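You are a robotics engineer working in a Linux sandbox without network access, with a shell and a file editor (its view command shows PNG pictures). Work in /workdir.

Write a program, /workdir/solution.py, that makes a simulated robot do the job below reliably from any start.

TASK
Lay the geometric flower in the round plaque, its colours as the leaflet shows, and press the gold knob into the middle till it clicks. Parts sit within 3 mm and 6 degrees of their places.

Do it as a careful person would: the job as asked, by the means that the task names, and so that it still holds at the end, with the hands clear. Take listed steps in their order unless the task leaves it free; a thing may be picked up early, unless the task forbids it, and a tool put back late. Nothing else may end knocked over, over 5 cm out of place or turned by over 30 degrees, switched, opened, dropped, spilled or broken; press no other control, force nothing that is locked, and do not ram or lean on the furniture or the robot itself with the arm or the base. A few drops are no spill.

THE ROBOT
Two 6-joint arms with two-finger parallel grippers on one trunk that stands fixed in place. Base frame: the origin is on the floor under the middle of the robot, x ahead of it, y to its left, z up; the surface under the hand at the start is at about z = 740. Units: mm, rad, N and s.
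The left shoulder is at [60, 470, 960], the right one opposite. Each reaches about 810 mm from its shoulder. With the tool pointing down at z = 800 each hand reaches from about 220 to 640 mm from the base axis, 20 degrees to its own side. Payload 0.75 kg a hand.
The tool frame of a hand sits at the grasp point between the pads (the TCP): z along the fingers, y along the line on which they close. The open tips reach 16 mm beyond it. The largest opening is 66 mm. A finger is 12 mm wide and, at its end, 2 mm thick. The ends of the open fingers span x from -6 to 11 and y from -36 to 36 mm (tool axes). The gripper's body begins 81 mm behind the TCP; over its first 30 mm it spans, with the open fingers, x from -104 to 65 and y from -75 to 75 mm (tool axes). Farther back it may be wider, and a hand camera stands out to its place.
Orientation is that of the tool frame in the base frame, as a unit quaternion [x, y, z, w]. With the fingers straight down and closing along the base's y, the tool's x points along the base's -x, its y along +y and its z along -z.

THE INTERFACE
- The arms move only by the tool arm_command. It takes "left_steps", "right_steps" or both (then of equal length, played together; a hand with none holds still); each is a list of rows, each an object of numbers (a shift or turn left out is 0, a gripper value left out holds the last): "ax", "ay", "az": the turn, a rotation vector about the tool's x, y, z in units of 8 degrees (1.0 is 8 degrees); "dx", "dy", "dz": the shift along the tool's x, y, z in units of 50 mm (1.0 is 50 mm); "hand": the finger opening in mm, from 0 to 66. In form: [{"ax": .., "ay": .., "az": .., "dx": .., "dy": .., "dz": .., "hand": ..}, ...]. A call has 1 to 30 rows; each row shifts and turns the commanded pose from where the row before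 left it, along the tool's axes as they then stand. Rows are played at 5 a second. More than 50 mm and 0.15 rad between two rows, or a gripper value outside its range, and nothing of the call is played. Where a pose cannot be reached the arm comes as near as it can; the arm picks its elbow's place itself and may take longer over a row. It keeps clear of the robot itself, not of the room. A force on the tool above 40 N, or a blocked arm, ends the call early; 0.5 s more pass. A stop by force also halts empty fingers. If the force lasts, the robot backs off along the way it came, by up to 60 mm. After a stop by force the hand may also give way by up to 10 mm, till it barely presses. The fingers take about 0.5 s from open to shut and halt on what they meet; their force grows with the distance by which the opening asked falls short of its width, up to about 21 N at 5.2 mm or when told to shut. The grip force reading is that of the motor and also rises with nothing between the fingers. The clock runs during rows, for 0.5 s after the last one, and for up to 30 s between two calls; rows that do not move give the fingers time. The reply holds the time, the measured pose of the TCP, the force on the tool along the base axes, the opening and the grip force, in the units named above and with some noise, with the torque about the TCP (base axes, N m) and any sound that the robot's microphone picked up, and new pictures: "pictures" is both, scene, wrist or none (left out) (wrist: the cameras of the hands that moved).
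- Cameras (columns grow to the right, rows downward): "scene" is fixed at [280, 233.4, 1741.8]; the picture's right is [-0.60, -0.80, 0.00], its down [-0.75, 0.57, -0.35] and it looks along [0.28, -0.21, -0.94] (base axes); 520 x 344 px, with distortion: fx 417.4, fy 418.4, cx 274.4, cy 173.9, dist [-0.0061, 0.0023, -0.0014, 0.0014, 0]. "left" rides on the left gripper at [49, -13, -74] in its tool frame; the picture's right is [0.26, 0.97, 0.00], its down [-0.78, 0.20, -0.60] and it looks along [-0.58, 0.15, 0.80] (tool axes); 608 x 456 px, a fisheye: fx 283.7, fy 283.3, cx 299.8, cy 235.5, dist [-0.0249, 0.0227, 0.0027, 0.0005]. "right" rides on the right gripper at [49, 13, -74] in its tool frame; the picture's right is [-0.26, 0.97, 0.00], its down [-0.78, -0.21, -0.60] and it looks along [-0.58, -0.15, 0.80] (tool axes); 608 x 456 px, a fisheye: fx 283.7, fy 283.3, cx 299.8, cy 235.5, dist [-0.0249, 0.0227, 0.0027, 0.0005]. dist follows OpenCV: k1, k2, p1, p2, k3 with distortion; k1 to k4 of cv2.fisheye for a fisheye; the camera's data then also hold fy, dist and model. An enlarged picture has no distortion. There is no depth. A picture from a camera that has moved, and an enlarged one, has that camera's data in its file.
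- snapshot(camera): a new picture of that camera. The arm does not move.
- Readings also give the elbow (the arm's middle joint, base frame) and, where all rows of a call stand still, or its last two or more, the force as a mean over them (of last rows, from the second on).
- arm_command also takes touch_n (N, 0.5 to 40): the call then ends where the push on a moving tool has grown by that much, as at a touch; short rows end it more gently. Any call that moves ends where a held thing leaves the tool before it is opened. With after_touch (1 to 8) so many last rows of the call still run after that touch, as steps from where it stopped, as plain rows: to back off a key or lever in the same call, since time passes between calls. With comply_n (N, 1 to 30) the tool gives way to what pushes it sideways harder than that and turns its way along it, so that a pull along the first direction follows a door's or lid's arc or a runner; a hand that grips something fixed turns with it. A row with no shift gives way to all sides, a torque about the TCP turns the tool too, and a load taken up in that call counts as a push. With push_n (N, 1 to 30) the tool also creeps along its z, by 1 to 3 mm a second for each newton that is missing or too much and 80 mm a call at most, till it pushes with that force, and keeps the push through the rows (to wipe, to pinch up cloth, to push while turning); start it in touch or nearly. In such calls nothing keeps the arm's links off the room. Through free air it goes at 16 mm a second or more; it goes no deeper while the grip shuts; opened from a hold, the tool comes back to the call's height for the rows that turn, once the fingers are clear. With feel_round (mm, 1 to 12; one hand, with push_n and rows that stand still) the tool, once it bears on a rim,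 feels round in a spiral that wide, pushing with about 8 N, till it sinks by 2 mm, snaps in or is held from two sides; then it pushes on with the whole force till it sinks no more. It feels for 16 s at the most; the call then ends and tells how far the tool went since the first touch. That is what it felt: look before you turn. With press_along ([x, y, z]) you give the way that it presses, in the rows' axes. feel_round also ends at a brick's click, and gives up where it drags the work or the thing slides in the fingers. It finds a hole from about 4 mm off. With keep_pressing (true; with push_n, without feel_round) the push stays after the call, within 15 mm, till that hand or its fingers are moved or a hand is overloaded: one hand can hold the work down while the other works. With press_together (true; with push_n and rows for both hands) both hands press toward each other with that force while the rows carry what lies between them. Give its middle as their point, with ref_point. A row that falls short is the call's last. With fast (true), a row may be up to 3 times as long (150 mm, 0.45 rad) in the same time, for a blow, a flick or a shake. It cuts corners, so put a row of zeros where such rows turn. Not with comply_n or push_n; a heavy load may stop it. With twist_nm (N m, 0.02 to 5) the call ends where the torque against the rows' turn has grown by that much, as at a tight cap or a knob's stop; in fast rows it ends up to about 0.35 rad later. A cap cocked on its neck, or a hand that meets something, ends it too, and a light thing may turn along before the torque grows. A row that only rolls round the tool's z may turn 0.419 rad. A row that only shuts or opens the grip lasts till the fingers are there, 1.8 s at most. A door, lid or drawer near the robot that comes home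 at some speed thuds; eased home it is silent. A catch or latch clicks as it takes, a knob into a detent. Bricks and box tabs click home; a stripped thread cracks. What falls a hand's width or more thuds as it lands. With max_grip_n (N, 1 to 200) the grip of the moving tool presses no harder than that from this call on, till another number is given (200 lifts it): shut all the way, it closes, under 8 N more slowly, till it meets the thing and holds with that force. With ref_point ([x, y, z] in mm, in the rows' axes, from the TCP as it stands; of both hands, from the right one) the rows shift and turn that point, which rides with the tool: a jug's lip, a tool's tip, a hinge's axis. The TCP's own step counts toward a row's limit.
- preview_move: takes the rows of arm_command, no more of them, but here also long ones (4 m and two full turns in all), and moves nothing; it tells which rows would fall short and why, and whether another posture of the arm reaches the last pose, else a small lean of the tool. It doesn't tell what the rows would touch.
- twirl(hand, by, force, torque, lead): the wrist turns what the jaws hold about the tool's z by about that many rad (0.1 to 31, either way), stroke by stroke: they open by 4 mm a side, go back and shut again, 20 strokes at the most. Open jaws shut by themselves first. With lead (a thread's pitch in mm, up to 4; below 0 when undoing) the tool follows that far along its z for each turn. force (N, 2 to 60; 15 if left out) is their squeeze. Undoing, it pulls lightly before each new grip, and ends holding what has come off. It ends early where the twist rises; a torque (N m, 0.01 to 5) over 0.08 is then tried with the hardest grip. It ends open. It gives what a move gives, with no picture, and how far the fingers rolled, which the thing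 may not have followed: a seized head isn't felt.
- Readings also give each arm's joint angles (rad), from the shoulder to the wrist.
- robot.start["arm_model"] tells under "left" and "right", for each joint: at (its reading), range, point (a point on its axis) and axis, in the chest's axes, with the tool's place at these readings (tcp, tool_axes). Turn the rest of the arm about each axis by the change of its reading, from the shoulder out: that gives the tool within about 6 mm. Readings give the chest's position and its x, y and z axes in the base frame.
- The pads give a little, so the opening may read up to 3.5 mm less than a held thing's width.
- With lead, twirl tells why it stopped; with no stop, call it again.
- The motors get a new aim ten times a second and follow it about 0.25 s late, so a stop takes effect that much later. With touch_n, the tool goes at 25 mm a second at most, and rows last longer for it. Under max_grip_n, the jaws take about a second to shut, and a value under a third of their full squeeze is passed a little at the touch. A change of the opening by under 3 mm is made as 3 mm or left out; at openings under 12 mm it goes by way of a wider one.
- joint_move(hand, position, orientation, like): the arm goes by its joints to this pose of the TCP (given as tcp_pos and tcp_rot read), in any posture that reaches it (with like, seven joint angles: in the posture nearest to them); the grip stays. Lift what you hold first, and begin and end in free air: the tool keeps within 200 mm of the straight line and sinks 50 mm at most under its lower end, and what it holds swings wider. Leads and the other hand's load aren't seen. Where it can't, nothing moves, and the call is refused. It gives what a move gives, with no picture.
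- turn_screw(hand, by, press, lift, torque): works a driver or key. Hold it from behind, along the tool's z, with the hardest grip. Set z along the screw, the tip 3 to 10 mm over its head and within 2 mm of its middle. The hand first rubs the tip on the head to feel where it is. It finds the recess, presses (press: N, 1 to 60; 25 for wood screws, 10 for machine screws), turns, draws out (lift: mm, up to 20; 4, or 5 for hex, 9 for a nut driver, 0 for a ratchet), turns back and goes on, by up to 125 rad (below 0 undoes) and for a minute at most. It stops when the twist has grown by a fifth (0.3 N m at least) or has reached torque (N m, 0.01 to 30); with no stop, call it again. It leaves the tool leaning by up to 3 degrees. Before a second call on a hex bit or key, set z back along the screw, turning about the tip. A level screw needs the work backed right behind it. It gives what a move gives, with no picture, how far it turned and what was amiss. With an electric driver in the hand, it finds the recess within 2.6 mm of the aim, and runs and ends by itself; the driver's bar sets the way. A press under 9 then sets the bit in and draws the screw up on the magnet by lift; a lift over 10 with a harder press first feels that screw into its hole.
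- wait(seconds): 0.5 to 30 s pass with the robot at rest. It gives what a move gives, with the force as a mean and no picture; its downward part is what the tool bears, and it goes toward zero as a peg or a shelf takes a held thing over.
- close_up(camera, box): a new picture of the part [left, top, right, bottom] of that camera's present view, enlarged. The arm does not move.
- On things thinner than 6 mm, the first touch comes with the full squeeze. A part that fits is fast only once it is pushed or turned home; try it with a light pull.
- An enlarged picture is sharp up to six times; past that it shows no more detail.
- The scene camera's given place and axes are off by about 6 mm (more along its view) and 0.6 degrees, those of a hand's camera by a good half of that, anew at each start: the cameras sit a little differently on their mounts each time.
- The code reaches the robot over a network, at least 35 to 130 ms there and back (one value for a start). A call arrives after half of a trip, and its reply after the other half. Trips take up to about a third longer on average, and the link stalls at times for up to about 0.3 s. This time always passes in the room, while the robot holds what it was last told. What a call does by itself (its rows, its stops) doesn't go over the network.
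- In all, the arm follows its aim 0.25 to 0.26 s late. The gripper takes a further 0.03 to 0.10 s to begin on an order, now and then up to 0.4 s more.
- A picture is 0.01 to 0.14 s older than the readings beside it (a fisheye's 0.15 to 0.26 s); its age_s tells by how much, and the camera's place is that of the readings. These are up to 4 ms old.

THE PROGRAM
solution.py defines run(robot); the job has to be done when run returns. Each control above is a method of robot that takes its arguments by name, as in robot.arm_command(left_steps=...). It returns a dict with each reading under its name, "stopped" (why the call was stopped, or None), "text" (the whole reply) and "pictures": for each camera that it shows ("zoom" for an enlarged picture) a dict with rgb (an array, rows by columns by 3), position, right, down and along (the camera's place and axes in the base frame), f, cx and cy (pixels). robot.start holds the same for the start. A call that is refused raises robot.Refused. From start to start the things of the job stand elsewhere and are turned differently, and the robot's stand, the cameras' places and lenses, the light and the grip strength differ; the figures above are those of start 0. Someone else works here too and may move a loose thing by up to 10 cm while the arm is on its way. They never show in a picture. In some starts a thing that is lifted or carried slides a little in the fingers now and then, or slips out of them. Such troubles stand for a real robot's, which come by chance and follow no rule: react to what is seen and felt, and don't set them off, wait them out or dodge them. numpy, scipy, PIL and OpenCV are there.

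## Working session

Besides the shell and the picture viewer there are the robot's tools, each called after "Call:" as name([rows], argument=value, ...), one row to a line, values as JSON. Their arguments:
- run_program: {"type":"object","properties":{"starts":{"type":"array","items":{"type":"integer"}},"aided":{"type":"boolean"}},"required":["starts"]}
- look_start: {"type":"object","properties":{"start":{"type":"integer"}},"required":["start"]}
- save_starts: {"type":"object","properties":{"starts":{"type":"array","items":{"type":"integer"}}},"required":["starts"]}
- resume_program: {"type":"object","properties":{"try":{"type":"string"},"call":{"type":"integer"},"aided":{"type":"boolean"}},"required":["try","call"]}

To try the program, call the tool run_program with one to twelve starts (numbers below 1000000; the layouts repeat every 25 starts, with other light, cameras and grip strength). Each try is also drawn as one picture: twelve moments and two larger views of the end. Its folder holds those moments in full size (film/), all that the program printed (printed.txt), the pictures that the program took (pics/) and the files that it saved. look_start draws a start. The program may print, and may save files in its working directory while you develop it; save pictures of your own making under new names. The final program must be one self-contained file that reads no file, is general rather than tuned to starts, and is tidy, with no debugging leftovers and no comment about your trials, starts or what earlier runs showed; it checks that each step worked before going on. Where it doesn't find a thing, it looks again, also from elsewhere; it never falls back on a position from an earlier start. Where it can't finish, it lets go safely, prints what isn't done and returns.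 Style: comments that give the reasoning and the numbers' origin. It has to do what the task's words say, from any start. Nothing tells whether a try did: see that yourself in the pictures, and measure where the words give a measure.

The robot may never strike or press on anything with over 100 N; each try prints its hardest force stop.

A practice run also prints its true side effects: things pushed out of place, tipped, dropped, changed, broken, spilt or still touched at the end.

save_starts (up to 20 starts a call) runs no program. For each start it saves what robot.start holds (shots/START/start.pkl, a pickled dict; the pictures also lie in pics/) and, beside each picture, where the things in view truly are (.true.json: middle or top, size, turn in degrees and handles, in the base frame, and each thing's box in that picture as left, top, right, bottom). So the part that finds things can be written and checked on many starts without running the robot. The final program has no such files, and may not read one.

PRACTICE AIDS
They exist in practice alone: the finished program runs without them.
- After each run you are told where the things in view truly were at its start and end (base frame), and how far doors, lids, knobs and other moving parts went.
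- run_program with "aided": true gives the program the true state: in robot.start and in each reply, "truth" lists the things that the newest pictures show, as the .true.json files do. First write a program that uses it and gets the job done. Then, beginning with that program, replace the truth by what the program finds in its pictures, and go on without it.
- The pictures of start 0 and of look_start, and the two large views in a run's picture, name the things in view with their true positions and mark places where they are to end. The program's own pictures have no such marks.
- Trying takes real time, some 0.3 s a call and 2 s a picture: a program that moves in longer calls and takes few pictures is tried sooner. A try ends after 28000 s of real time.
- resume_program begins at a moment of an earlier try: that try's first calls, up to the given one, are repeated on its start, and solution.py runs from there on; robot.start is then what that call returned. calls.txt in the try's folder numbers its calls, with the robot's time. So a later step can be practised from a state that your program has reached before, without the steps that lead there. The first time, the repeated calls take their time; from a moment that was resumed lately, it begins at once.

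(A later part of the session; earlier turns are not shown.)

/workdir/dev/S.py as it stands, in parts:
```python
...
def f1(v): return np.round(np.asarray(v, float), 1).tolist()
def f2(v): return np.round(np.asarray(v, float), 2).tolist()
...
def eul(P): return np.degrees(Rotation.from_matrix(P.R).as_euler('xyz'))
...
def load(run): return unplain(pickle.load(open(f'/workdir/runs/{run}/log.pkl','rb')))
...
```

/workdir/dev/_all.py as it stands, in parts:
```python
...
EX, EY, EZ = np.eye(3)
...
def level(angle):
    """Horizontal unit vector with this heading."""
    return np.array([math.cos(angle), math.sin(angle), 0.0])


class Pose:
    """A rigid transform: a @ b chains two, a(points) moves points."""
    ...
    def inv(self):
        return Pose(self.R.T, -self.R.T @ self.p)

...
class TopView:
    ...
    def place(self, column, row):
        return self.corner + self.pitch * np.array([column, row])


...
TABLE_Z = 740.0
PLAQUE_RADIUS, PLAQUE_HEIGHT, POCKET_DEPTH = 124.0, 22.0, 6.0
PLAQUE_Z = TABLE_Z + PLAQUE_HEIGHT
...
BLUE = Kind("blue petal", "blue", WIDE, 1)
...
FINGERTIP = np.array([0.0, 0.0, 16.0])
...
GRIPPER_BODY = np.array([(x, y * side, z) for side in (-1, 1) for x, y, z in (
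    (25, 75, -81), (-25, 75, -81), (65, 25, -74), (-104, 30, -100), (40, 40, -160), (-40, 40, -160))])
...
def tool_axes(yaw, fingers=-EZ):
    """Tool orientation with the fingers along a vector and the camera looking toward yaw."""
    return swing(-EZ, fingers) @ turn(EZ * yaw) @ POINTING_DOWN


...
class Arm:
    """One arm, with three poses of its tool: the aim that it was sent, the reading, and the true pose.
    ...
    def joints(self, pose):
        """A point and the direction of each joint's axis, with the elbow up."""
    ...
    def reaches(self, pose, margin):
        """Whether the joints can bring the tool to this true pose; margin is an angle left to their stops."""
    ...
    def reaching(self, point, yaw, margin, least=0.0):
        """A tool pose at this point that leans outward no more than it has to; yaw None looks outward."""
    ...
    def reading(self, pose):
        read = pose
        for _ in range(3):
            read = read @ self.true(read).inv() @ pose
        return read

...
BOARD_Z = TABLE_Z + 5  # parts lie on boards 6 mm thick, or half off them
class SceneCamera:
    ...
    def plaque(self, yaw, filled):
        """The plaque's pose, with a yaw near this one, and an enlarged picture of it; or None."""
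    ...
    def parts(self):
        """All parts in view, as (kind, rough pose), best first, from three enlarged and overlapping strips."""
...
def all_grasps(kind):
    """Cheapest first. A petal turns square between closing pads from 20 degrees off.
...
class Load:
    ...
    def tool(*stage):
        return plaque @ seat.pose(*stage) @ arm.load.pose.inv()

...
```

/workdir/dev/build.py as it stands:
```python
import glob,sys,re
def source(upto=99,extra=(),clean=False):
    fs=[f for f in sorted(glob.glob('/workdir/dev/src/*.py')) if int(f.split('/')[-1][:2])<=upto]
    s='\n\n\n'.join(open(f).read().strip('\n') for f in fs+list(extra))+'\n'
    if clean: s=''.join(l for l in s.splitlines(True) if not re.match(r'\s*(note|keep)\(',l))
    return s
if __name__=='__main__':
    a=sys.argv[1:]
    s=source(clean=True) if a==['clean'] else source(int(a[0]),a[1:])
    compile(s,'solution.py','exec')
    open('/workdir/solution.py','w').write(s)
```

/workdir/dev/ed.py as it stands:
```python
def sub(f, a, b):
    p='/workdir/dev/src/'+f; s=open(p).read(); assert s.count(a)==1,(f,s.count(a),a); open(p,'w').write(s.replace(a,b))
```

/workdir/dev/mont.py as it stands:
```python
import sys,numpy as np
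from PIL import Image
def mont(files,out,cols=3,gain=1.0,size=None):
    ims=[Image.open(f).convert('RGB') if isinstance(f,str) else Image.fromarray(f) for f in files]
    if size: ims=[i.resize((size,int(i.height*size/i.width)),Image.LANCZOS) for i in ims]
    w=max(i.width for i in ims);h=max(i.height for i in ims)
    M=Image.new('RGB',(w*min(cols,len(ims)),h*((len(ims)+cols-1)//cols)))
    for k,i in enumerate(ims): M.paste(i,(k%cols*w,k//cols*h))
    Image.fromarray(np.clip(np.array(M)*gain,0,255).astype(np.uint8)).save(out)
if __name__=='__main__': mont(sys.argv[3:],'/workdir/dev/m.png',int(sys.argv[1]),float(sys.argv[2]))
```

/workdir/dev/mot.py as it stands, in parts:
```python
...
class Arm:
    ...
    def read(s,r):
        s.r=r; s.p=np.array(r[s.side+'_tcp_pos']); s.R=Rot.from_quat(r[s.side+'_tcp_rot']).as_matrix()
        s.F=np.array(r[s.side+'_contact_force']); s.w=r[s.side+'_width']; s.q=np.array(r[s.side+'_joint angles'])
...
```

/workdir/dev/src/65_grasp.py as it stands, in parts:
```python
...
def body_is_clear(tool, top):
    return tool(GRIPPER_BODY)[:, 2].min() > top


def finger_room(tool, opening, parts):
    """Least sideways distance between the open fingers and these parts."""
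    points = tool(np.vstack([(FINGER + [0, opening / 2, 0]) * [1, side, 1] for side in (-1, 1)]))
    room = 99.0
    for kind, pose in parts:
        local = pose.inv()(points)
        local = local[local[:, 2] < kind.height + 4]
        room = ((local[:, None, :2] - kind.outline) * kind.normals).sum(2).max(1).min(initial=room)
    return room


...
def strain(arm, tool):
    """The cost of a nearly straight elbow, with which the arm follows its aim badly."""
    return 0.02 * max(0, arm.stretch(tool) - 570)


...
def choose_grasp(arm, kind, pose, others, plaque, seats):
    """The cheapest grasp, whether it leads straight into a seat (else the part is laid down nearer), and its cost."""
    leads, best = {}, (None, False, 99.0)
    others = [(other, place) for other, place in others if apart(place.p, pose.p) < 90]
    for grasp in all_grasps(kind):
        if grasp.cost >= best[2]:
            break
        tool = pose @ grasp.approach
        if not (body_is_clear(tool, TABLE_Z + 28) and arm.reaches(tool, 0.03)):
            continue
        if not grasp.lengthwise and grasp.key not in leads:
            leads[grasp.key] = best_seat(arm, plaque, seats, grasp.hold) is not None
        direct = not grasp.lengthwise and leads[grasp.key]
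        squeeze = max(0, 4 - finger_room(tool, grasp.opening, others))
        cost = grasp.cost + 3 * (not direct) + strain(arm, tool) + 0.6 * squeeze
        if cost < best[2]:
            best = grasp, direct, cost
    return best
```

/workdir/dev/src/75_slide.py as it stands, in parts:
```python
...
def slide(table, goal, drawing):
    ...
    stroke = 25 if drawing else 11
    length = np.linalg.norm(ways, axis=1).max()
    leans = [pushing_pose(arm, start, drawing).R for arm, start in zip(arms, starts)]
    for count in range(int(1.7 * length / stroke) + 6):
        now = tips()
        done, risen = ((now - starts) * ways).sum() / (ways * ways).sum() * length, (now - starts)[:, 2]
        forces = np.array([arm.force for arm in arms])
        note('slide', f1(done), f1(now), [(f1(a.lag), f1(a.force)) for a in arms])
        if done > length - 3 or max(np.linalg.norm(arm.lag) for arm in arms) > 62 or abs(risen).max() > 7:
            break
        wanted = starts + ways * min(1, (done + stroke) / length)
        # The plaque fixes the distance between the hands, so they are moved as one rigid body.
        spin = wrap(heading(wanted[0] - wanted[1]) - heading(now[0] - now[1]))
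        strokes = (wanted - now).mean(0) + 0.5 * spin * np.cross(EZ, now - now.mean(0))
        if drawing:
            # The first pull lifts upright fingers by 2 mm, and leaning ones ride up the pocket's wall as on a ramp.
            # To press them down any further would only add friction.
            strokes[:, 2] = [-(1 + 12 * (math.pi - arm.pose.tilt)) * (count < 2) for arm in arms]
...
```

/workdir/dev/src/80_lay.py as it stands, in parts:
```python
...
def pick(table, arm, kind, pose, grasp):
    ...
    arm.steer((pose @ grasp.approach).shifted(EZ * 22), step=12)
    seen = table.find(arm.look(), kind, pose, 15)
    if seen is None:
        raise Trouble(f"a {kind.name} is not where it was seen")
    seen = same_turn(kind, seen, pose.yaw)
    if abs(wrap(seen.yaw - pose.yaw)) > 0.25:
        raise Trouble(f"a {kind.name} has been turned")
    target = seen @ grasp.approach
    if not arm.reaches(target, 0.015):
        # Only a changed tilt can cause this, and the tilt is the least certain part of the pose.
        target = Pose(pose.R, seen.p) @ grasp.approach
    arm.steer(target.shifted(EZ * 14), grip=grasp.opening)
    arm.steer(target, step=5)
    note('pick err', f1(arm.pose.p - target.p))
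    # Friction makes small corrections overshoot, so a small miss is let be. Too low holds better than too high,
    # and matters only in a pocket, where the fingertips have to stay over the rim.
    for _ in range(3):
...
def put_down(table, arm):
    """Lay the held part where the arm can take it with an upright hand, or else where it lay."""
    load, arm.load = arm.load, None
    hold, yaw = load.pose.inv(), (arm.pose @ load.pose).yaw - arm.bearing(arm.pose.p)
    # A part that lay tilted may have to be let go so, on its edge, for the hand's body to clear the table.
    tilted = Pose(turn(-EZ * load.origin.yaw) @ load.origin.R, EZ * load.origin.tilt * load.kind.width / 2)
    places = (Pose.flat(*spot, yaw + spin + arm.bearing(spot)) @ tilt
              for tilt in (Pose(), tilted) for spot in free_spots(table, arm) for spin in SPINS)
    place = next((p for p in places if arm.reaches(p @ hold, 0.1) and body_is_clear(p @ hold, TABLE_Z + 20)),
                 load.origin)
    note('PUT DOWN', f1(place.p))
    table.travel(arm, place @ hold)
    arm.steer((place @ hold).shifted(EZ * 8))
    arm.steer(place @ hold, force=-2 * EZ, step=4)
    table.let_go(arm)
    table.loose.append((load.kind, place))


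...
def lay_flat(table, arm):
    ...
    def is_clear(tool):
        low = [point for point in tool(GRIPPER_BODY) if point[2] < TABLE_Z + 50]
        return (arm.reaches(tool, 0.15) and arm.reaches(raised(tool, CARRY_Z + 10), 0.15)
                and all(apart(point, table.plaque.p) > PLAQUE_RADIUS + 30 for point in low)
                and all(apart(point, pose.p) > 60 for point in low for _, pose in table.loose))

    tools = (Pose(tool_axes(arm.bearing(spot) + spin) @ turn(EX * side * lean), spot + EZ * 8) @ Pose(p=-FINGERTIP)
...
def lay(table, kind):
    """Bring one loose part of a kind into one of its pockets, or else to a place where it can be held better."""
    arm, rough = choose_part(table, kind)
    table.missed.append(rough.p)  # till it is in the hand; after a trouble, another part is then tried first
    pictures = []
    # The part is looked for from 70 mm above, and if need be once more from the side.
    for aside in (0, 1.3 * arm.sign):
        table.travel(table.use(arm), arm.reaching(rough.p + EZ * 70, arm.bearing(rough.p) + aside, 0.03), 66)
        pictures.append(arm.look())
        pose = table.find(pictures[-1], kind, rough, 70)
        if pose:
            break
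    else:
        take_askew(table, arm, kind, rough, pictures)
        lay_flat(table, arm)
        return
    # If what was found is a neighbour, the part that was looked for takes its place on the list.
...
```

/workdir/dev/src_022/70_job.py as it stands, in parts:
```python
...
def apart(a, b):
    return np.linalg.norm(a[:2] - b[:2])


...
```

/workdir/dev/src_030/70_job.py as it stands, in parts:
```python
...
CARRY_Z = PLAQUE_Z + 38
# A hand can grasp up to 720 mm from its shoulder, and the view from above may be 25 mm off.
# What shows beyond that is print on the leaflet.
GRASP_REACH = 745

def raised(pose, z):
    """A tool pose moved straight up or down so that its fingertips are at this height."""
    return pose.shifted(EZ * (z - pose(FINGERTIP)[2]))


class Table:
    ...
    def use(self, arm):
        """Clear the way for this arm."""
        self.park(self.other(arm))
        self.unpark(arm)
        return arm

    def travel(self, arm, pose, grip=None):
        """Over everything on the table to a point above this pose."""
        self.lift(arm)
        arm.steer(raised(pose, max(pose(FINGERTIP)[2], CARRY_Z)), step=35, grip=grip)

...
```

```bash
cd /workdir/dev; cat > y2.py <<'E'
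from S import *
class FL:
    def __init__(s,n): s.start=pickle.load(open(f'/workdir/shots/{n}/start.pkl','rb'))
fl=FL(0); A=Arm(fl,'right')
print(math.degrees(A.lowest_elbow))
def el(read): return math.asin((A.joints(read)[2][0][2]-A.shoulder[2])/A.upper)-A.lowest_elbow
for lean in range(28,66,4):
    for z in (748,757):
      for m in (0.04,0.01,0):
        d=next(d for d in range(780,600,-1) if el(Pose(tool_axes(0,np.array([math.sin(math.radians(lean)),0,-math.cos(math.radians(lean))])),[60+d,-470,z])@Pose(p=-FINGERTIP))>m)
        print(f'{lean} z{z} m{m}: {d}',end=' | ')
    print()
for run,n in (('032_start93',321),('030_start43',331)):
    e=[e for e in load(run) if e['tag']=='find' and e['n']==n][0]
    pose=e['best']; pic=e['pic']; corr=pic.tool@pic.read.inv()
    A.reading=lambda P,c=corr:c.inv()@P
    rows=[]
    for g in all_grasps(BLUE):
        t=pose@g.approach; rows.append((el(A.reading(t)),t(GRIPPER_BODY)[:,2].min(),g.lengthwise,g.key,g.cost))
    for floor in (768,760,752,747,743):
        r=max(x for x in rows if x[1]>floor); print(floor,round(r[0],3),f1(r[1]),r[2],f2(r[3]),f1(r[4]))
E
python3 y2.py
```

```text
8.766152166603652
28 z748 m0.04: 690 | 28 z748 m0.01: 694 | 28 z748 m0: 695 | 28 z757 m0.04: 692 | 28 z757 m0.01: 696 | 28 z757 m0: 697 | 
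32 z748 m0.04: 701 | 32 z748 m0.01: 705 | 32 z748 m0: 706 | 32 z757 m0.04: 703 | 32 z757 m0.01: 707 | 32 z757 m0: 708 | 
36 z748 m0.04: 710 | 36 z748 m0.01: 715 | 36 z748 m0: 716 | 36 z757 m0.04: 713 | 36 z757 m0.01: 718 | 36 z757 m0: 719 | 
40 z748 m0.04: 719 | 40 z748 m0.01: 724 | 40 z748 m0: 725 | 40 z757 m0.04: 722 | 40 z757 m0.01: 727 | 40 z757 m0: 728 | 
44 z748 m0.04: 726 | 44 z748 m0.01: 731 | 44 z748 m0: 733 | 44 z757 m0.04: 730 | 44 z757 m0.01: 735 | 44 z757 m0: 736 | 
48 z748 m0.04: 732 | 48 z748 m0.01: 737 | 48 z748 m0: 739 | 48 z757 m0.04: 736 | 48 z757 m0.01: 741 | 48 z757 m0: 743 | 
52 z748 m0.04: 736 | 52 z748 m0.01: 742 | 52 z748 m0: 744 | 52 z757 m0.04: 740 | 52 z757 m0.01: 746 | 52 z757 m0: 748 | 
56 z748 m0.04: 738 | 56 z748 m0.01: 745 | 56 z748 m0: 747 | 56 z757 m0.04: 743 | 56 z757 m0.01: 749 | 56 z757 m0: 751 | 
60 z748 m0.04: 738 | 60 z748 m0.01: 745 | 60 z748 m0: 748 | 60 z757 m0.04: 744 | 60 z757 m0.01: 751 | 60 z757 m0: 753 | 
64 z748 m0.04: 736 | 64 z748 m0.01: 744 | 64 z748 m0: 747 | 64 z757 m0.04: 742 | 64 z757 m0.01: 750 | 64 z757 m0: 752 | 
768 0.027 769.6 True [3.14, 0.7] 5.8
760 0.06 762.5 True [3.14, 0.77] 6.1
752 0.08 755.2 True [3.14, 0.84] 6.5
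747 0.089 747.9 True [3.14, 0.91] 6.8
743 0.089 747.9 True [3.14, 0.91] 6.8
768 0.031 768.9 False [0.0, -0.77] 2.3
760 0.063 761.4 False [0.0, -0.84] 2.6
752 0.081 753.8 False [0.0, -0.91] 3.0
747 0.083 749.5 False [0.0, -0.91] 4.9
743 0.089 746.2 False [0.0, -0.98] 3.4
```

```bash
cd /workdir/dev; python3 - <<'E'
from ed import sub
sub('65_grasp.py','''def finger_room(''','''def body_keeps_off(tool, plaque, parts):
    """Whether the hand's body, where it is too low to pass over them, stays beside the plaque and these parts."""
    body = tool(GRIPPER_BODY)
    return all(apart(point, plaque.p) > PLAQUE_RADIUS + 30 and all(apart(point, pose.p) > 60 for _, pose in parts)
               for point in body[body[:, 2] < PLAQUE_Z + 20])


def finger_room(''')
sub('65_grasp.py','''    others = [(other, place) for other, place in others if apart(place.p, pose.p) < 90]
''','''    neighbours = [(other, place) for other, place in others if apart(place.p, pose.p) < 90]
''')
sub('65_grasp.py','''        if not (body_is_clear(tool, TABLE_Z + 28) and arm.reaches(tool, 0.03)):
            continue
''','''        if not (body_is_clear(tool, BOARD_Z + 7) and arm.reaches(tool, 0.01)):
            continue
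        # The last 15 mm of reach take the shoulder near its stop, or the hand's body below the parts' tops.
        easy = body_is_clear(tool, TABLE_Z + 28) and arm.reaches(tool, 0.03)
        if not (easy or body_keeps_off(tool, plaque, others)):
            continue
''')
sub('65_grasp.py','''finger_room(tool, grasp.opening, others))
        cost = grasp.cost + 3 * (not direct) + strain(arm, tool) + 0.6 * squeeze
''','''finger_room(tool, grasp.opening, neighbours))
        cost = grasp.cost + 3 * (not direct) + 3 * (not easy) + strain(arm, tool) + 0.6 * squeeze
''')
sub('80_lay.py','''    place = next((p for p in places if arm.reaches(p @ hold, 0.1) and body_is_clear(p @ hold, TABLE_Z + 20)),
                 load.origin)
''','''    place = next((p for p in places if body_is_clear(p @ hold, TABLE_Z + 6) and arm.reaches(p @ hold, 0.1)
                  and body_keeps_off(p @ hold, table.plaque, table.loose)), load.origin)
''')
sub('80_lay.py','''        low = [point for point in tool(GRIPPER_BODY) if point[2] < TABLE_Z + 50]
        return (arm.reaches(tool, 0.15) and arm.reaches(raised(tool, CARRY_Z + 10), 0.15)
                and all(apart(point, table.plaque.p) > PLAQUE_RADIUS + 30 for point in low)
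                and all(apart(point, pose.p) > 60 for point in low for _, pose in table.loose))
''','''        return (arm.reaches(tool, 0.15) and arm.reaches(raised(tool, CARRY_Z + 10), 0.15)
                and body_keeps_off(tool, table.plaque, table.loose))
''')
sub('80_lay.py','''    if not arm.reaches(target, 0.015):''','''    if not arm.reaches(target, 0.005):''')
sub('80_lay.py','''    # The part is looked for from 70 mm above, and if need be once more from the side.
    for aside in (0, 1.3 * arm.sign):
        table.travel(table.use(arm), arm.reaching(rough.p + EZ * 70, arm.bearing(rough.p) + aside, 0.03), 66)
''','''    # The part is looked for from 70 mm above, or as near to that as the arm gets, and if need be from the side too.
    bearing = arm.bearing(rough.p)
    above = rough.p + EZ * 70 - level(bearing) * max(0, apart(rough.p, arm.shoulder) - 705)
    for aside in (0, 1.3 * arm.sign):
        table.travel(table.use(arm), arm.reaching(above, bearing + aside, 0.03), 66)
''')
sub('70_job.py','''# A hand can grasp up to 720 mm from its shoulder, and the view from above may be 25 mm off.
# What shows beyond that is print on the leaflet.
GRASP_REACH = 745''','''# A hand can grasp up to 735 mm from its shoulder, and the view from above is some 15 mm off.
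# What shows beyond that is print on the leaflet.
GRASP_REACH = 750''')
sub('75_slide.py','''        if done > length - 3 or max(np.linalg.norm(arm.lag) for arm in arms) > 62 or abs(risen).max() > 7:
''','''        slipped = risen.max() > 7 or drawing and risen.min() < -7
        if done > length - 3 or slipped or max(np.linalg.norm(arm.lag) for arm in arms) > 62:
''')
E
python3 build.py 99 dbg.py; awk 'length>120' src/*.py | grep -v -E "note\(|keep\("; cd ..; grep -E "DRAW|BACK|fingers|slide|TROUBLE|spread" runs/032_start52/notes.txt | awk '!/DRAW/ || NR<24' | cut -c1-190;  grep -E "DRAW|fingers|slide|TROUBLE|spread" runs/032_start58/notes.txt | head -16 | cut -c1-190; grep -B12 -A3 "TROUBLE" runs/032_start58/notes.txt | cut -c1-150
```

```text
34 TROUBLE the fingers did not touch the plaque 
98 DRAW [581.7, 94.3, 762.0] 27.0 goal [366.0, 65.0, 762.0] 27.0
106 fingers [-1.6, 1.0, -6.0] [2.9, -0.5, 9.3] 0.3
110 fingers [-0.2, -2.3, -11.9] [2.7, -6.0, -6.1] 21.2
110 slide 0.0 [[533.7, 187.8, 755.9], [524.7, 4.1, 749.3]] [([2.9, -0.5, 9.3], [-2.0, 1.5, 7.3]), ([2.7, -6.0, -6.1], [-3.5, -3.2, 2.6])]
111 slide 11.3 [[522.3, 187.8, 755.8], [513.7, 0.1, 753.1]] [([15.7, 2.6, 10.3], [12.3, -4.7, 6.4]), ([15.9, -7.0, 2.8], [3.0, 1.8, 2.1])]
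112 slide 30.7 [[501.0, 185.1, 757.8], [496.9, -3.5, 752.7]] [([19.0, 2.3, 13.8], [10.9, -5.3, 7.4]), ([23.8, -8.1, 7.0], [11.8, 8.2, 5.9])]
113 slide 54.0 [[477.6, 182.2, 758.9], [474.0, -6.7, 752.5]] [([19.2, 1.3, 14.9], [10.5, -5.0, 7.8]), ([27.0, -9.4, 6.6], [13.9, 9.2, 6.2])]
114 slide 76.5 [[461.2, 182.4, 758.7], [445.7, -11.5, 754.7]] [([26.2, 3.3, 14.8], [14.9, -6.4, 8.2]), ([24.9, -12.0, 8.6], [2.2, -3.2, 10.9])]
115 slide 109.0 [[440.2, 185.4, 758.3], [400.3, -8.8, 732.9]] [([31.5, 8.6, 14.5], [16.0, -3.6, 6.7]), ([3.3, -6.6, -13.3], [2.0, 2.3, -0.5])]
127 DRAW [508.1, 97.0, 762.0] 35.1 goal [366.0, 65.0, 762.0] 27.0
135 fingers [-0.9, 1.8, -6.2] [1.9, -1.2, 9.8] 0.5
139 fingers [-0.1, -1.5, -13.1] [3.4, -7.4, -7.7] 7.6
139 slide 0.0 [[551.2, 193.2, 756.0], [464.8, 1.8, 748.9]] [([1.9, -1.2, 9.8], [-5.0, 3.7, 8.5]), ([3.4, -7.4, -7.7], [1.8, 1.8, 1.5])]
140 slide 11.6 [[541.2, 193.6, 755.8], [453.2, -2.5, 752.0]] [([13.2, 4.7, 10.8], [8.9, -2.0, 9.2]), ([15.0, -7.5, -2.3], [6.3, 5.4, 2.3])]
141 slide 30.9 [[524.1, 187.0, 755.8], [435.9, -8.4, 752.2]] [([16.7, 4.2, 12.0], [11.4, -3.6, 8.7]), ([21.8, -8.7, -0.3], [15.1, 14.2, 2.8])]
142 slide 54.4 [[500.8, 179.4, 755.9], [416.6, -13.2, 752.1]] [([13.8, 0.8, 12.2], [9.1, -3.5, 8.7]), ([27.7, -11.5, -0.3], [11.2, 8.3, 4.7])]
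143 slide 76.9 [[482.0, 174.5, 755.6], [394.0, -14.9, 752.0]] [([13.9, -0.8, 12.0], [9.6, -5.0, 7.0]), ([31.9, -13.3, -0.4], [13.1, 7.6, 3.5])]
144 slide 98.3 [[463.9, 170.4, 755.5], [372.7, -17.5, 751.9]] [([14.7, -0.2, 11.9], [8.2, -4.3, 4.7]), ([36.9, -14.7, -0.4], [12.8, 9.2, 4.1])]
145 slide 120.4 [[446.0, 165.1, 755.4], [350.4, -20.5, 751.8]] [([15.4, 0.3, 11.9], [7.5, -2.5, 7.5]), ([40.5, -15.5, -0.4], [12.9, 6.0, 5.1])]
146 slide 143.1 [[427.7, 159.4, 755.2], [327.5, -22.6, 751.9]] [([15.8, 0.8, 11.7], [6.5, -2.7, 4.3]), ([43.3, -15.1, -0.3], [14.5, 6.1, 6.3])]
147 slide 166.3 [[409.8, 152.6, 755.3], [303.3, -25.0, 751.7]] [([16.6, 0.7, 11.8], [6.9, -2.1, 9.9]), ([43.8, -14.3, -0.4], [13.4, 5.5, 4.8])]
159 DRAW [369.8, 63.7, 762.0] 27.2 goal [366.0, 65.0, 762.0] 27.0
558 BACK [369.8, 63.7, 762.0] 27.2 home [581.7, 94.3, 762.0] 27.0
558 spread 50.0
566 fingers [-0.3, -0.1, -11.1] [2.1, -1.0, 4.2] 0.1
570 fingers [1.0, -0.3, -10.6] [4.8, -4.9, -3.3] 0.3
570 slide 0.0 [[270.3, 161.5, 749.3], [289.8, -49.6, 751.2]] [([2.1, -1.0, 4.2], [0.5, -0.8, 1.7]), ([4.8, -4.9, -3.3], [0.1, -0.1, 2.1])]
571 slide 7.8 [[278.3, 165.3, 747.1], [297.1, -50.2, 747.0]] [([-0.8, 1.3, 2.8], [-1.7, 2.4, 1.1]), ([1.2, -7.1, -6.8], [-2.0, -3.2, 0.5])]
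572 slide 15.1 [[283.9, 165.8, 746.6], [306.0, -49.5, 746.3]] [([-5.7, 0.7, 2.5], [-5.8, 6.2, 7.7]), ([-1.0, -7.4, -7.7], [-4.3, -4.4, 2.0])]
573 slide 15.3 [[284.0, 166.1, 746.6], [306.2, -49.6, 746.4]] [([-16.6, -0.5, 1.0], [-13.7, 9.1, 10.9]), ([-11.0, -8.7, -8.4], [-9.6, -11.2, 6.2])]
574 slide 29.5 [[299.4, 168.5, 747.2], [318.9, -47.6, 747.7]] [([-12.7, 0.6, -0.5], [-9.6, 7.3, 3.3]), ([-8.6, -8.0, -8.9], [-9.0, -8.9, 4.2])]
575 slide 42.1 [[313.1, 170.7, 748.3], [330.1, -44.9, 748.7]] [([-9.8, 1.6, 0.4], [-9.7, 7.0, 5.3]), ([-8.5, -6.6, -8.8], [-9.4, -10.3, 4.5])]
576 slide 48.2 [[318.8, 171.2, 749.5], [336.5, -44.1, 749.7]] [([-14.3, 1.6, 1.2], [-13.2, 8.9, 7.3]), ([-13.8, -6.2, -8.5], [-13.6, -14.1, 7.7])]
577 slide 58.1 [[327.8, 171.6, 750.4], [347.3, -43.3, 750.1]] [([-15.6, 1.3, 1.6], [-15.7, 12.1, 11.9]), ([-14.4, -6.2, -9.2], [-14.9, -14.7, 8.8])]
578 slide 72.4 [[340.9, 172.4, 751.2], [362.8, -42.1, 751.1]] [([-12.6, 0.7, 0.9], [-11.4, 7.0, 4.6]), ([-9.1, -6.6, -9.5], [-11.6, -10.9, 3.7])]
579 slide 83.5 [[351.3, 173.3, 751.1], [374.6, -41.1, 751.5]] [([-13.5, -1.1, 1.5], [-12.3, 7.1, 8.2]), ([-7.5, -8.1, -8.9], [-11.0, -12.5, 5.1])]
580 slide 96.0 [[364.0, 177.1, 751.6], [386.0, -37.3, 751.9]] [([-12.3, -0.5, 1.7], [-10.4, 6.7, 4.6]), ([-6.0, -7.6, -8.5], [-11.5, -11.1, 5.8])]
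581 slide 103.2 [[371.0, 178.0, 752.6], [393.6, -37.2, 751.7]] [([-16.6, -0.9, 3.4], [-17.4, 9.0, 12.7]), ([-8.7, -8.6, -8.8], [-13.7, -14.2, 6.4])]
582 slide 113.4 [[380.4, 179.0, 753.1], [404.6, -37.1, 751.9]] [([-17.5, -1.6, 3.0], [-15.7, 10.8, 12.9]), ([-6.9, -10.1, -8.8], [-12.2, -14.6, 6.6])]
583 slide 126.5 [[390.8, 180.6, 753.6], [420.5, -38.2, 752.1]] [([-18.0, -2.6, 2.5], [-18.1, 10.6, 12.9]), ([-0.0, -13.6, -8.9], [-11.3, -14.5, 4.9])]
584 slide 135.6 [[399.4, 182.4, 754.3], [430.0, -37.7, 752.3]] [([-19.8, -4.6, 2.5], [-18.6, 11.3, 13.1]), ([2.9, -16.3, -8.4], [-12.3, -16.5, 6.1])]
585 slide 145.1 [[409.5, 185.5, 755.1], [438.5, -36.6, 752.2]] [([-19.5, -5.0, 2.8], [-18.6, 9.9, 11.0]), ([5.3, -18.4, -8.5], [-11.9, -16.3, 6.3])]
586 slide 156.5 [[422.0, 189.0, 755.5], [448.2, -35.2, 752.2]] [([-18.2, -4.9, 3.3], [-18.6, 10.0, 12.4]), ([7.5, -20.0, -8.6], [-11.8, -18.6, 7.2])]
587 slide 166.4 [[432.5, 192.0, 755.7], [457.3, -34.1, 752.3]] [([-17.6, -4.5, 3.5], [-18.8, 10.7, 15.1]), ([8.8, -21.1, -8.9], [-12.7, -18.3, 7.2])]
588 slide 175.5 [[443.1, 195.3, 755.7], [464.2, -32.3, 752.1]] [([-15.1, -2.8, 2.9], [-18.3, 9.7, 12.2]), ([9.2, -20.8, -9.2], [-6.4, -11.2, 9.9])]
589 slide 185.4 [[454.2, 198.1, 756.2], [472.6, -30.8, 751.8]] [([-13.5, -0.8, 3.4], [-15.8, 10.1, 12.4]), ([8.2, -20.2, -10.3], [-5.2, -10.1, 9.5])]
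590 slide 196.2 [[465.0, 200.5, 756.6], [483.2, -30.8, 751.6]] [([-12.7, 1.4, 4.0], [-16.6, 11.8, 12.9]), ([7.6, -20.6, -11.3], [-7.1, -11.0, 4.5])]
602 BACK [522.5, 87.6, 762.0] 24.4 home [581.7, 94.3, 762.0] 27.0
602 spread 50.0
610 fingers [-1.2, 1.1, -13.0] [-1.1, -0.7, 3.7] 0.4
614 fingers [1.8, 0.5, -5.9] [3.7, -4.8, -4.7] 0.4
614 slide 0.0 [[425.0, 188.6, 748.2], [443.5, -22.6, 756.5]] [([-1.1, -0.7, 3.7], [-0.8, 1.5, 1.2]), ([3.7, -4.8, -4.7], [0.6, 0.8, 2.4])]
615 slide 8.5 [[434.0, 190.1, 746.9], [451.3, -21.3, 752.3]] [([-3.1, -0.4, 3.3], [-3.4, 2.7, 0.7]), ([0.7, -4.7, -8.1], [-2.2, -1.6, 0.5])]
616 slide 15.2 [[437.7, 190.6, 746.0], [461.2, -22.7, 752.8]] [([-9.7, -0.7, 3.1], [-10.9, 7.4, 7.1]), ([-0.5, -6.9, -7.7], [-6.5, -7.6, 1.4])]
617 slide 22.9 [[444.5, 190.8, 746.6], [470.0, -24.3, 751.7]] [([-14.8, -2.5, 2.4], [-15.7, 10.1, 9.7]), ([-1.1, -10.1, -9.0], [-6.4, -7.8, 6.1])]
618 slide 34.3 [[456.0, 192.1, 747.8], [481.5, -25.7, 751.6]] [([-15.6, -4.8, 2.0], [-17.0, 9.3, 10.2]), ([1.5, -14.7, -10.7], [-7.5, -9.4, 5.4])]
619 slide 46.8 [[468.7, 195.7, 749.4], [493.6, -25.3, 751.2]] [([-15.2, -6.2, 2.1], [-15.0, 7.3, 8.2]), ([4.8, -18.9, -12.6], [-11.7, -15.4, 3.0])]
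620 slide 60.3 [[483.9, 202.3, 750.3], [504.3, -21.6, 750.0]] [([-12.1, -3.9, 2.6], [-12.9, 6.5, 9.0]), ([6.4, -19.4, -14.6], [-4.3, -8.3, 7.5])]
621 slide 68.7 [[492.6, 203.9, 751.2], [512.3, -21.5, 750.7]] [([-12.8, -2.7, 3.1], [-15.1, 8.5, 10.4]), ([5.5, -19.8, -15.8], [-9.5, -11.4, 1.5])]
65 DRAW [590.3, -58.4, 762.0] 36.0 goal [366.5, -15.0, 762.0] 36.0
73 fingers [-1.0, 1.9, -10.9] [1.9, 6.7, -3.3] 17.5
77 fingers [-0.5, -0.6, -7.0] [2.7, 2.3, 7.5] 1.9
77 slide 0.0 [[527.9, 26.6, 751.1], [549.1, -152.6, 755.2]] [([1.9, 6.7, -3.3], [0.7, 0.0, 1.3]), ([2.7, 2.3, 7.5], [-1.2, -0.7, 6.6])]
78 slide 12.4 [[515.9, 31.6, 753.4], [536.7, -153.4, 755.6]] [([13.7, 7.3, 3.8], [8.1, -6.0, 3.1]), ([14.5, -3.3, 9.5], [11.2, 5.5, 6.6])]
79 slide 31.5 [[499.0, 35.6, 753.9], [516.4, -148.5, 756.2]] [([21.3, 6.6, 8.4], [15.1, -11.1, 5.9]), ([18.5, -3.6, 11.4], [11.6, 5.4, 7.7])]
80 slide 55.6 [[474.9, 40.2, 753.6], [493.2, -143.9, 757.4]] [([22.9, 7.5, 8.6], [12.6, -7.5, 8.6]), ([19.2, -3.3, 12.6], [10.8, 4.0, 7.5])]
81 slide 78.3 [[451.6, 44.4, 753.6], [471.9, -139.4, 757.9]] [([25.0, 7.9, 9.0], [12.9, -9.3, 8.8]), ([22.0, -2.8, 13.2], [11.7, 3.3, 9.1])]
82 slide 101.6 [[428.2, 48.7, 753.6], [449.4, -135.4, 758.4]] [([26.9, 8.7, 9.1], [15.4, -9.1, 8.1]), ([24.1, -2.8, 13.7], [11.1, 4.3, 9.1])]
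83 slide 125.3 [[405.2, 52.6, 753.6], [425.7, -131.7, 758.5]] [([28.9, 8.8, 9.3], [13.4, -8.2, 9.0]), ([25.3, -3.3, 13.9], [11.4, 3.2, 9.6])]
84 slide 148.7 [[382.0, 56.4, 753.7], [402.8, -127.2, 758.6]] [([30.7, 8.4, 9.5], [12.9, -8.9, 9.0]), ([27.0, -3.6, 14.1], [12.6, 4.3, 10.3])]
85 slide 172.4 [[357.7, 60.7, 753.7], [380.6, -122.1, 758.4]] [([31.4, 8.1, 9.6], [13.5, -8.0, 9.5]), ([29.6, -3.6, 14.0], [10.9, 2.3, 12.0])]
86 slide 195.5 [[335.6, 64.4, 753.6], [357.1, -118.3, 758.2]] [([33.7, 7.5, 9.6], [12.2, -4.2, 12.1]), ([31.3, -4.4, 13.8], [13.0, 1.0, 9.8])]
87 slide 219.6 [[311.6, 69.1, 753.6], [333.9, -113.4, 758.0]] [([34.5, 7.3, 9.7], [13.8, -3.8, 11.8]), ([33.1, -4.9, 13.7], [12.7, 3.0, 5.2])]
88 slide 236.3 [[294.9, 71.7, 753.7], [317.7, -110.0, 757.9]] [([36.9, 6.2, 9.9], [13.6, -3.9, 12.0]), ([36.7, -5.4, 13.6], [12.1, 0.4, 13.5])]
98 DRAW [367.8, -13.9, 762.0] 37.8 goal [366.5, -15.0, 762.0] 36.0
417 seated green petal [0.8, -0.8, 28.4] 0.6 1.0 aside 0.1
417 seated blue petal [-0.7, -1.6, 10.9] -0.5 1.0 aside 0.5
417 seated green petal [-1.5, -0.5, 2.0] -1.0 0.98 aside 1.2
421 DRAW [367.7, -14.0, 762.0] 37.8 goal [366.5, -15.0, 762.0] 36.0
424 find gold knob [687.0, 289.4, 742.8] [-0.2, -0.8, -0.0] 0.88
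424 PLAN gold knob pocket 12 direct True lengthwise False [0.0, -0.35] cost 0.5 opening 44.1
427 find gold knob [683.8, 289.8, 744.9] [0.2, 1.4, -0.1] 0.75
427 find gold knob [683.8, 289.8, 744.9] [0.1, 1.5, 0.0] 0.75
429 pick err [-1.6, 1.5, -3.0]
430 pick err [4.0, 0.2, 6.1]
431 pick err [1.0, -0.9, 1.2]
432 width 0.0
432 TROUBLE a gold knob did not come between the fingers 
437 scene plaque 652 [367.6, -14.2, 764.2] [-0.1, -0.3, 37.8]
437 seated yellow petal [-1.2, -0.2, 1.5] -0.9 0.92 aside 1.0
437 seated teal petal [-2.7, 1.6, 18.3] 0.9 0.97 aside 0.3
```

```bash
cd /workdir; grep -E "knob|pick err|width" runs/032_start58/notes.txt | awk '$1>420' | cut -c1-150; sed -n 1,66p dev/src/40_parts.py
```

```text
424 find gold knob [687.0, 289.4, 742.8] [-0.2, -0.8, -0.0] 0.88
424 PLAN gold knob pocket 12 direct True lengthwise False [0.0, -0.35] cost 0.5 opening 44.1
427 find gold knob [683.8, 289.8, 744.9] [0.2, 1.4, -0.1] 0.75
427 find gold knob [683.8, 289.8, 744.9] [0.1, 1.5, 0.0] 0.75
429 pick err [-1.6, 1.5, -3.0]
430 pick err [4.0, 0.2, 6.1]
431 pick err [1.0, -0.9, 1.2]
432 width 0.0
432 TROUBLE a gold knob did not come between the fingers 
444 find gold knob [688.6, 286.3, 743.0] [-0.4, -0.8, 0.0] 0.92
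444 PLAN gold knob pocket 12 direct True lengthwise False [0.0, -0.42] cost 0.5 opening 44.0
448 find gold knob [685.7, 285.8, 744.8] [0.2, 1.5, -0.0] 0.8
450 pick err [-0.9, 0.1, -2.3]
451 width 25.5
468 seated gold knob [-0.4, 1.2, 0.1] -0.1 0.96 aside 1.3
# ---------------------------------------------------------------- The parts

PART_HEIGHT, BEVEL = 16.6, 0.25
FREE = 1e3  # the spread of something that is not known


class Kind:
    """A sort of part: an upright prism with its origin in the middle of its bottom, between its flats.

    It looks the same after a turn by 2 pi / turns. sunk is what shows of it above its pocket.
    """

    def __init__(self, name, colour, outline, turns, height=PART_HEIGHT):
        self.name, self.colour, self.outline, self.turns, self.height = name, colour, outline, turns, height
        self.top = lifted(grown(outline, -BEVEL), height)
        self.round = turns > 2
        self.width = np.ptp(outline[:, 1])
        self.normals = edge_normals(outline)
        if height == PART_HEIGHT:
            self.sunk = type(self)(name, colour, outline, turns, height - POCKET_DEPTH)

    def silhouette(self, eye):
        """Corners of its outline as seen from a point, both in its own frame."""
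        facing = ((eye[:2] - self.outline) * self.normals).sum(1) > 0
        corners = []
        for k, (bottom, top) in enumerate(zip(lifted(self.outline), self.top)):
            corners.append(bottom if facing[k - 1] else top)
            if facing[k] != facing[k - 1]:
                corners.append(bottom if facing[k] else top)
        return np.array(corners)

    def edges(self, eye):
        """Points on the edges that show from there, and their directions."""
        corners = self.silhouette(eye)
        sides = zip(corners, np.roll(corners, -1, 0))
        return np.array([(p, unit(b - a)) for a, b in sides for p in along_edge(a, b, 1.5, 1.0)]).transpose(1, 0, 2)


class Knob(Kind):
    """A cylinder with a dome, which is the cap of a ball."""

    DOME, BALL = 4.4, 23.7
    RING = lifted(regular(1.0, 48))

    def edges(self, eye):
        """Its wall mirrors what is around it and hardly shows. The dome's rim shows all round, and tells the tilt."""
        centre = EZ * (self.height + self.DOME - self.BALL)
        ahead, up = self.RING @ eye, eye[2] - centre[2]
        # Seen from low down, the dome hides its far rim.
        horizon = np.arctan2(ahead, up) + np.arccos(np.minimum(1, self.BALL / np.hypot(ahead, up)))
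        slope = np.minimum(horizon, math.asin((self.width / 2 - BEVEL) / self.BALL))[:, None]
        rim = centre + self.BALL * (self.RING * np.sin(slope) + EZ * np.cos(slope))
        foot = self.RING[(ahead > (self.width + np.linalg.norm(eye[:2])) / 2) & (self.height == PART_HEIGHT)]
        return (np.vstack([rim, self.width / 2 * foot]),
                np.vstack([unit(np.roll(rim, -1, 0) - np.roll(rim, 1, 0)), np.cross(EZ, foot)]))


# A petal is half a millimetre smaller all round than its pocket.
SLIM, WIDE = grown(SLIM_POCKET, -0.5), grown(WIDE_POCKET, -0.5)
YELLOW = Kind("yellow petal", "yellow", SLIM, 2)
TEAL = Kind("teal petal", "teal", SLIM, 2)
BLUE = Kind("blue petal", "blue", WIDE, 1)
GREEN = Kind("green petal", "green", WIDE, 1)
KNOB = Knob("gold knob", "yellow", regular(14.05, 32, math.pi / 32), 32)
PETALS = (YELLOW, TEAL, BLUE, GREEN)
KINDS = PETALS + (KNOB,)
```

```bash
cd /workdir; sed -n 427,434p runs/032_start58/calls.txt | cut -c1-260; cd dev; python3 - <<'E'
from S import *
for e in load('032_start58'):
    if 425<=e['n']<=434 or 447<=e['n']<=452:
        if e['tag']=='steer': print(e['n'],'goal',f1(e['goal'].p),'read',f1(e['read'].p),'aim',f1(e['aim'].p),f1(e['F']),f1(eul(e['read'])))
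        if e['tag']=='find': print(e['n'],'tool',f1(e['pic'].tool.p),f1(e['pic'].read.p),'knob in tool',f1(e['pic'].tool.inv()(e['best']([0,0,8.5]))))
E
grep -c "did not come between" /workdir/runs/0[23]*/notes.txt | grep -v ":0"
```

```text
427 652.4 s snapshot
428 655.5 s arm_command
429 657.3 s arm_command
430 658.6 s arm_command
431 660.1 s arm_command
432 661.3 s arm_command
433 662.6 s arm_command
434 664.6 s arm_command
425 goal [676.2, 294.4, 821.8] read [677.5, 293.1, 824.5] aim [681.8, 291.4, 844.7] [10.1, -3.3, -1.3] [-177.9, 19.4, 163.1]
426 goal [676.1, 294.6, 796.1] read [676.4, 295.0, 793.6] aim [676.7, 293.7, 794.2] [1.1, -0.3, 1.1] [-177.4, 19.4, 163.2]
427 tool [682.0, 291.9, 786.6] [676.7, 295.1, 793.4] knob in tool [9.3, -1.3, 32.0]
428 goal [673.8, 294.6, 790.5] read [672.8, 295.6, 787.4] aim [675.6, 291.6, 793.3] [-6.5, 1.5, 0.5] [-177.2, 16.8, 163.2]
429 goal [673.7, 294.7, 776.5] read [672.1, 296.2, 773.5] aim [674.2, 291.2, 777.9] [-4.4, 1.0, 0.5] [-177.2, 16.8, 163.3]
430 goal [673.7, 294.7, 776.5] read [677.8, 294.9, 782.5] aim [679.3, 289.4, 790.7] [-0.6, 0.5, 0.0] [-177.4, 17.8, 163.3]
431 goal [673.7, 294.7, 776.5] read [674.7, 293.8, 777.7] aim [678.6, 288.2, 798.7] [8.9, -3.2, -1.8] [-177.2, 17.4, 163.3]
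433 goal [675.2, 292.7, 781.7] read [674.2, 292.4, 781.6] aim [679.5, 286.7, 803.2] [4.8, -1.5, -1.6] [-176.6, 17.5, 163.6]
434 goal [674.4, 292.1, 822.2] read [674.2, 292.0, 820.4] aim [679.1, 286.6, 846.9] [3.8, -1.8, -2.5] [-176.4, 17.1, 163.8]
447 goal [676.4, 290.9, 795.1] read [674.8, 293.1, 790.6] aim [677.1, 288.5, 794.8] [-2.8, 1.0, 2.1] [-177.9, 22.1, -176.3]
448 tool [680.7, 288.9, 784.6] [675.2, 293.3, 790.5] knob in tool [7.9, -3.1, 30.8]
449 goal [674.3, 289.9, 789.2] read [675.1, 290.6, 788.9] aim [677.5, 285.0, 794.8] [-6.9, 2.7, 0.3] [-178.5, 20.9, -176.7]
450 goal [674.2, 290.1, 775.2] read [673.3, 290.2, 772.9] aim [675.7, 285.2, 778.4] [-6.0, 2.6, 1.9] [-178.6, 20.4, -176.6]
452 goal [673.5, 289.1, 820.8] read [675.5, 288.3, 825.2] aim [680.8, 282.2, 851.6] [2.6, -0.9, -1.5] [-178.0, 20.9, -176.4]
/workdir/runs/026_start18/notes.txt:1
/workdir/runs/030_start43/notes.txt:1
/workdir/runs/032_start58/notes.txt:1
```

```bash
cd /workdir; awk '$1>=448 && $1<=468' runs/032_start58/notes.txt | grep -v -E "fits|plaque" | cut -c1-150; cat > dev/y4.py <<'E'
from S import *
import os
rows=[]
for d in sorted(glob.glob('/workdir/runs/03[02]*_start*')):
    L=open(d+'/notes.txt').read().split('\n')
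    plan=None
    for l in L:
        if ' find ' in l: fp=eval(re.findall(r'\[.*?\]',l)[0])
        if ' PLAN ' in l: plan=l; errs=[]
        if ' pick err ' in l: errs.append(eval(l.split('err')[1]))
        if ' held ' in l and plan:
            v=[eval(x) for x in re.findall(r'\[.*?\]',l)]
            sh=min(apart(np.array(fp),np.array([60,s*470,0])) for s in(1,-1))
            rows.append((d[-7:],'knob' in plan,sh,eval(re.findall(r'\[.*?\]',plan)[0])[1],len(errs),errs[-1][2],*v[1],float(l.split()[-1]))); plan=None
A=np.array([r[1:] for r in rows],float); A=A[A[:,-1]>.5]
for name,m in (('knob',A[:,0]==1),('petal',A[:,0]==0)):
    for lo,hi in ((0,500),(500,580),(580,630),(630,800)):
        k=m&(A[:,1]>lo)&(A[:,1]<=hi)
        if k.any(): print(name,lo,k.sum(),'dz mean',A[k,7].mean().round(1),'sd',A[k,7].std().round(1),'min',A[k,7].min(),'max',A[k,7].max(),'dx sd',A[k,5].std().round(1))
k=A[:,3]>1; print('corrected',k.sum(),A[k,7].mean(),A[k,7].std(),np.sort(A[k,7])); print('not',A[~k,7].mean(),A[~k,7].std())
E
cd dev; python3 y4.py
```

```text
448 find gold knob [685.7, 285.8, 744.8] [0.2, 1.5, -0.0] 0.8
450 pick err [-0.9, 0.1, -2.3]
451 width 25.5
454 held [-1.1, 0.3, 26.4] [4.3, 0.3, -1.7] [-0.3, -3.1, 0.5] 0.87
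455 hover [3.7, -0.3, 23.6] [-0.1, 6.1, 0.4]
456 hover [-3.1, 2.0, 16.1] [0.1, 8.8, 0.1]
458 held [-1.3, 0.3, 26.6] [0.2, 0.0, -0.1] [-0.2, -1.1, 0.5] 0.89
459 hover [-2.3, 1.4, 4.2] [-0.1, 7.5, 0.5]
460 dip   [-4.3, 1.3, -3.1] [-0.2, 8.6, 0.2] [-3.5, 3.6, 0.2]
461 ahead [0.5, -0.8, -4.7] [-0.2, 8.5, 0.1] [-3.1, 4.6, 1.7]
462 half  [1.6, -0.0, -4.8] [1.6, -0.0, -3.9] [0.4, 3.9, -0.0] [4.5, -4.9, -2.3]
463 level [0.8, -0.2, -3.9] [0.6, -0.3, -0.3] [4.6, -7.0, 0.0]
468 seated gold knob [-0.4, 1.2, 0.1] -0.1 0.96 aside 1.3Traceback (most recent call last):
  File "/workdir/dev/y4.py", line 14, in <module>
    rows.append((d[-7:],'knob' in plan,sh,eval(re.findall(r'\[.*?\]',plan)[0])[1],len(errs),errs[-1][2],*v[1],float(l.split()[-1]))); plan=None
                                                                                                         ~^^^
IndexError: list index out of range
```

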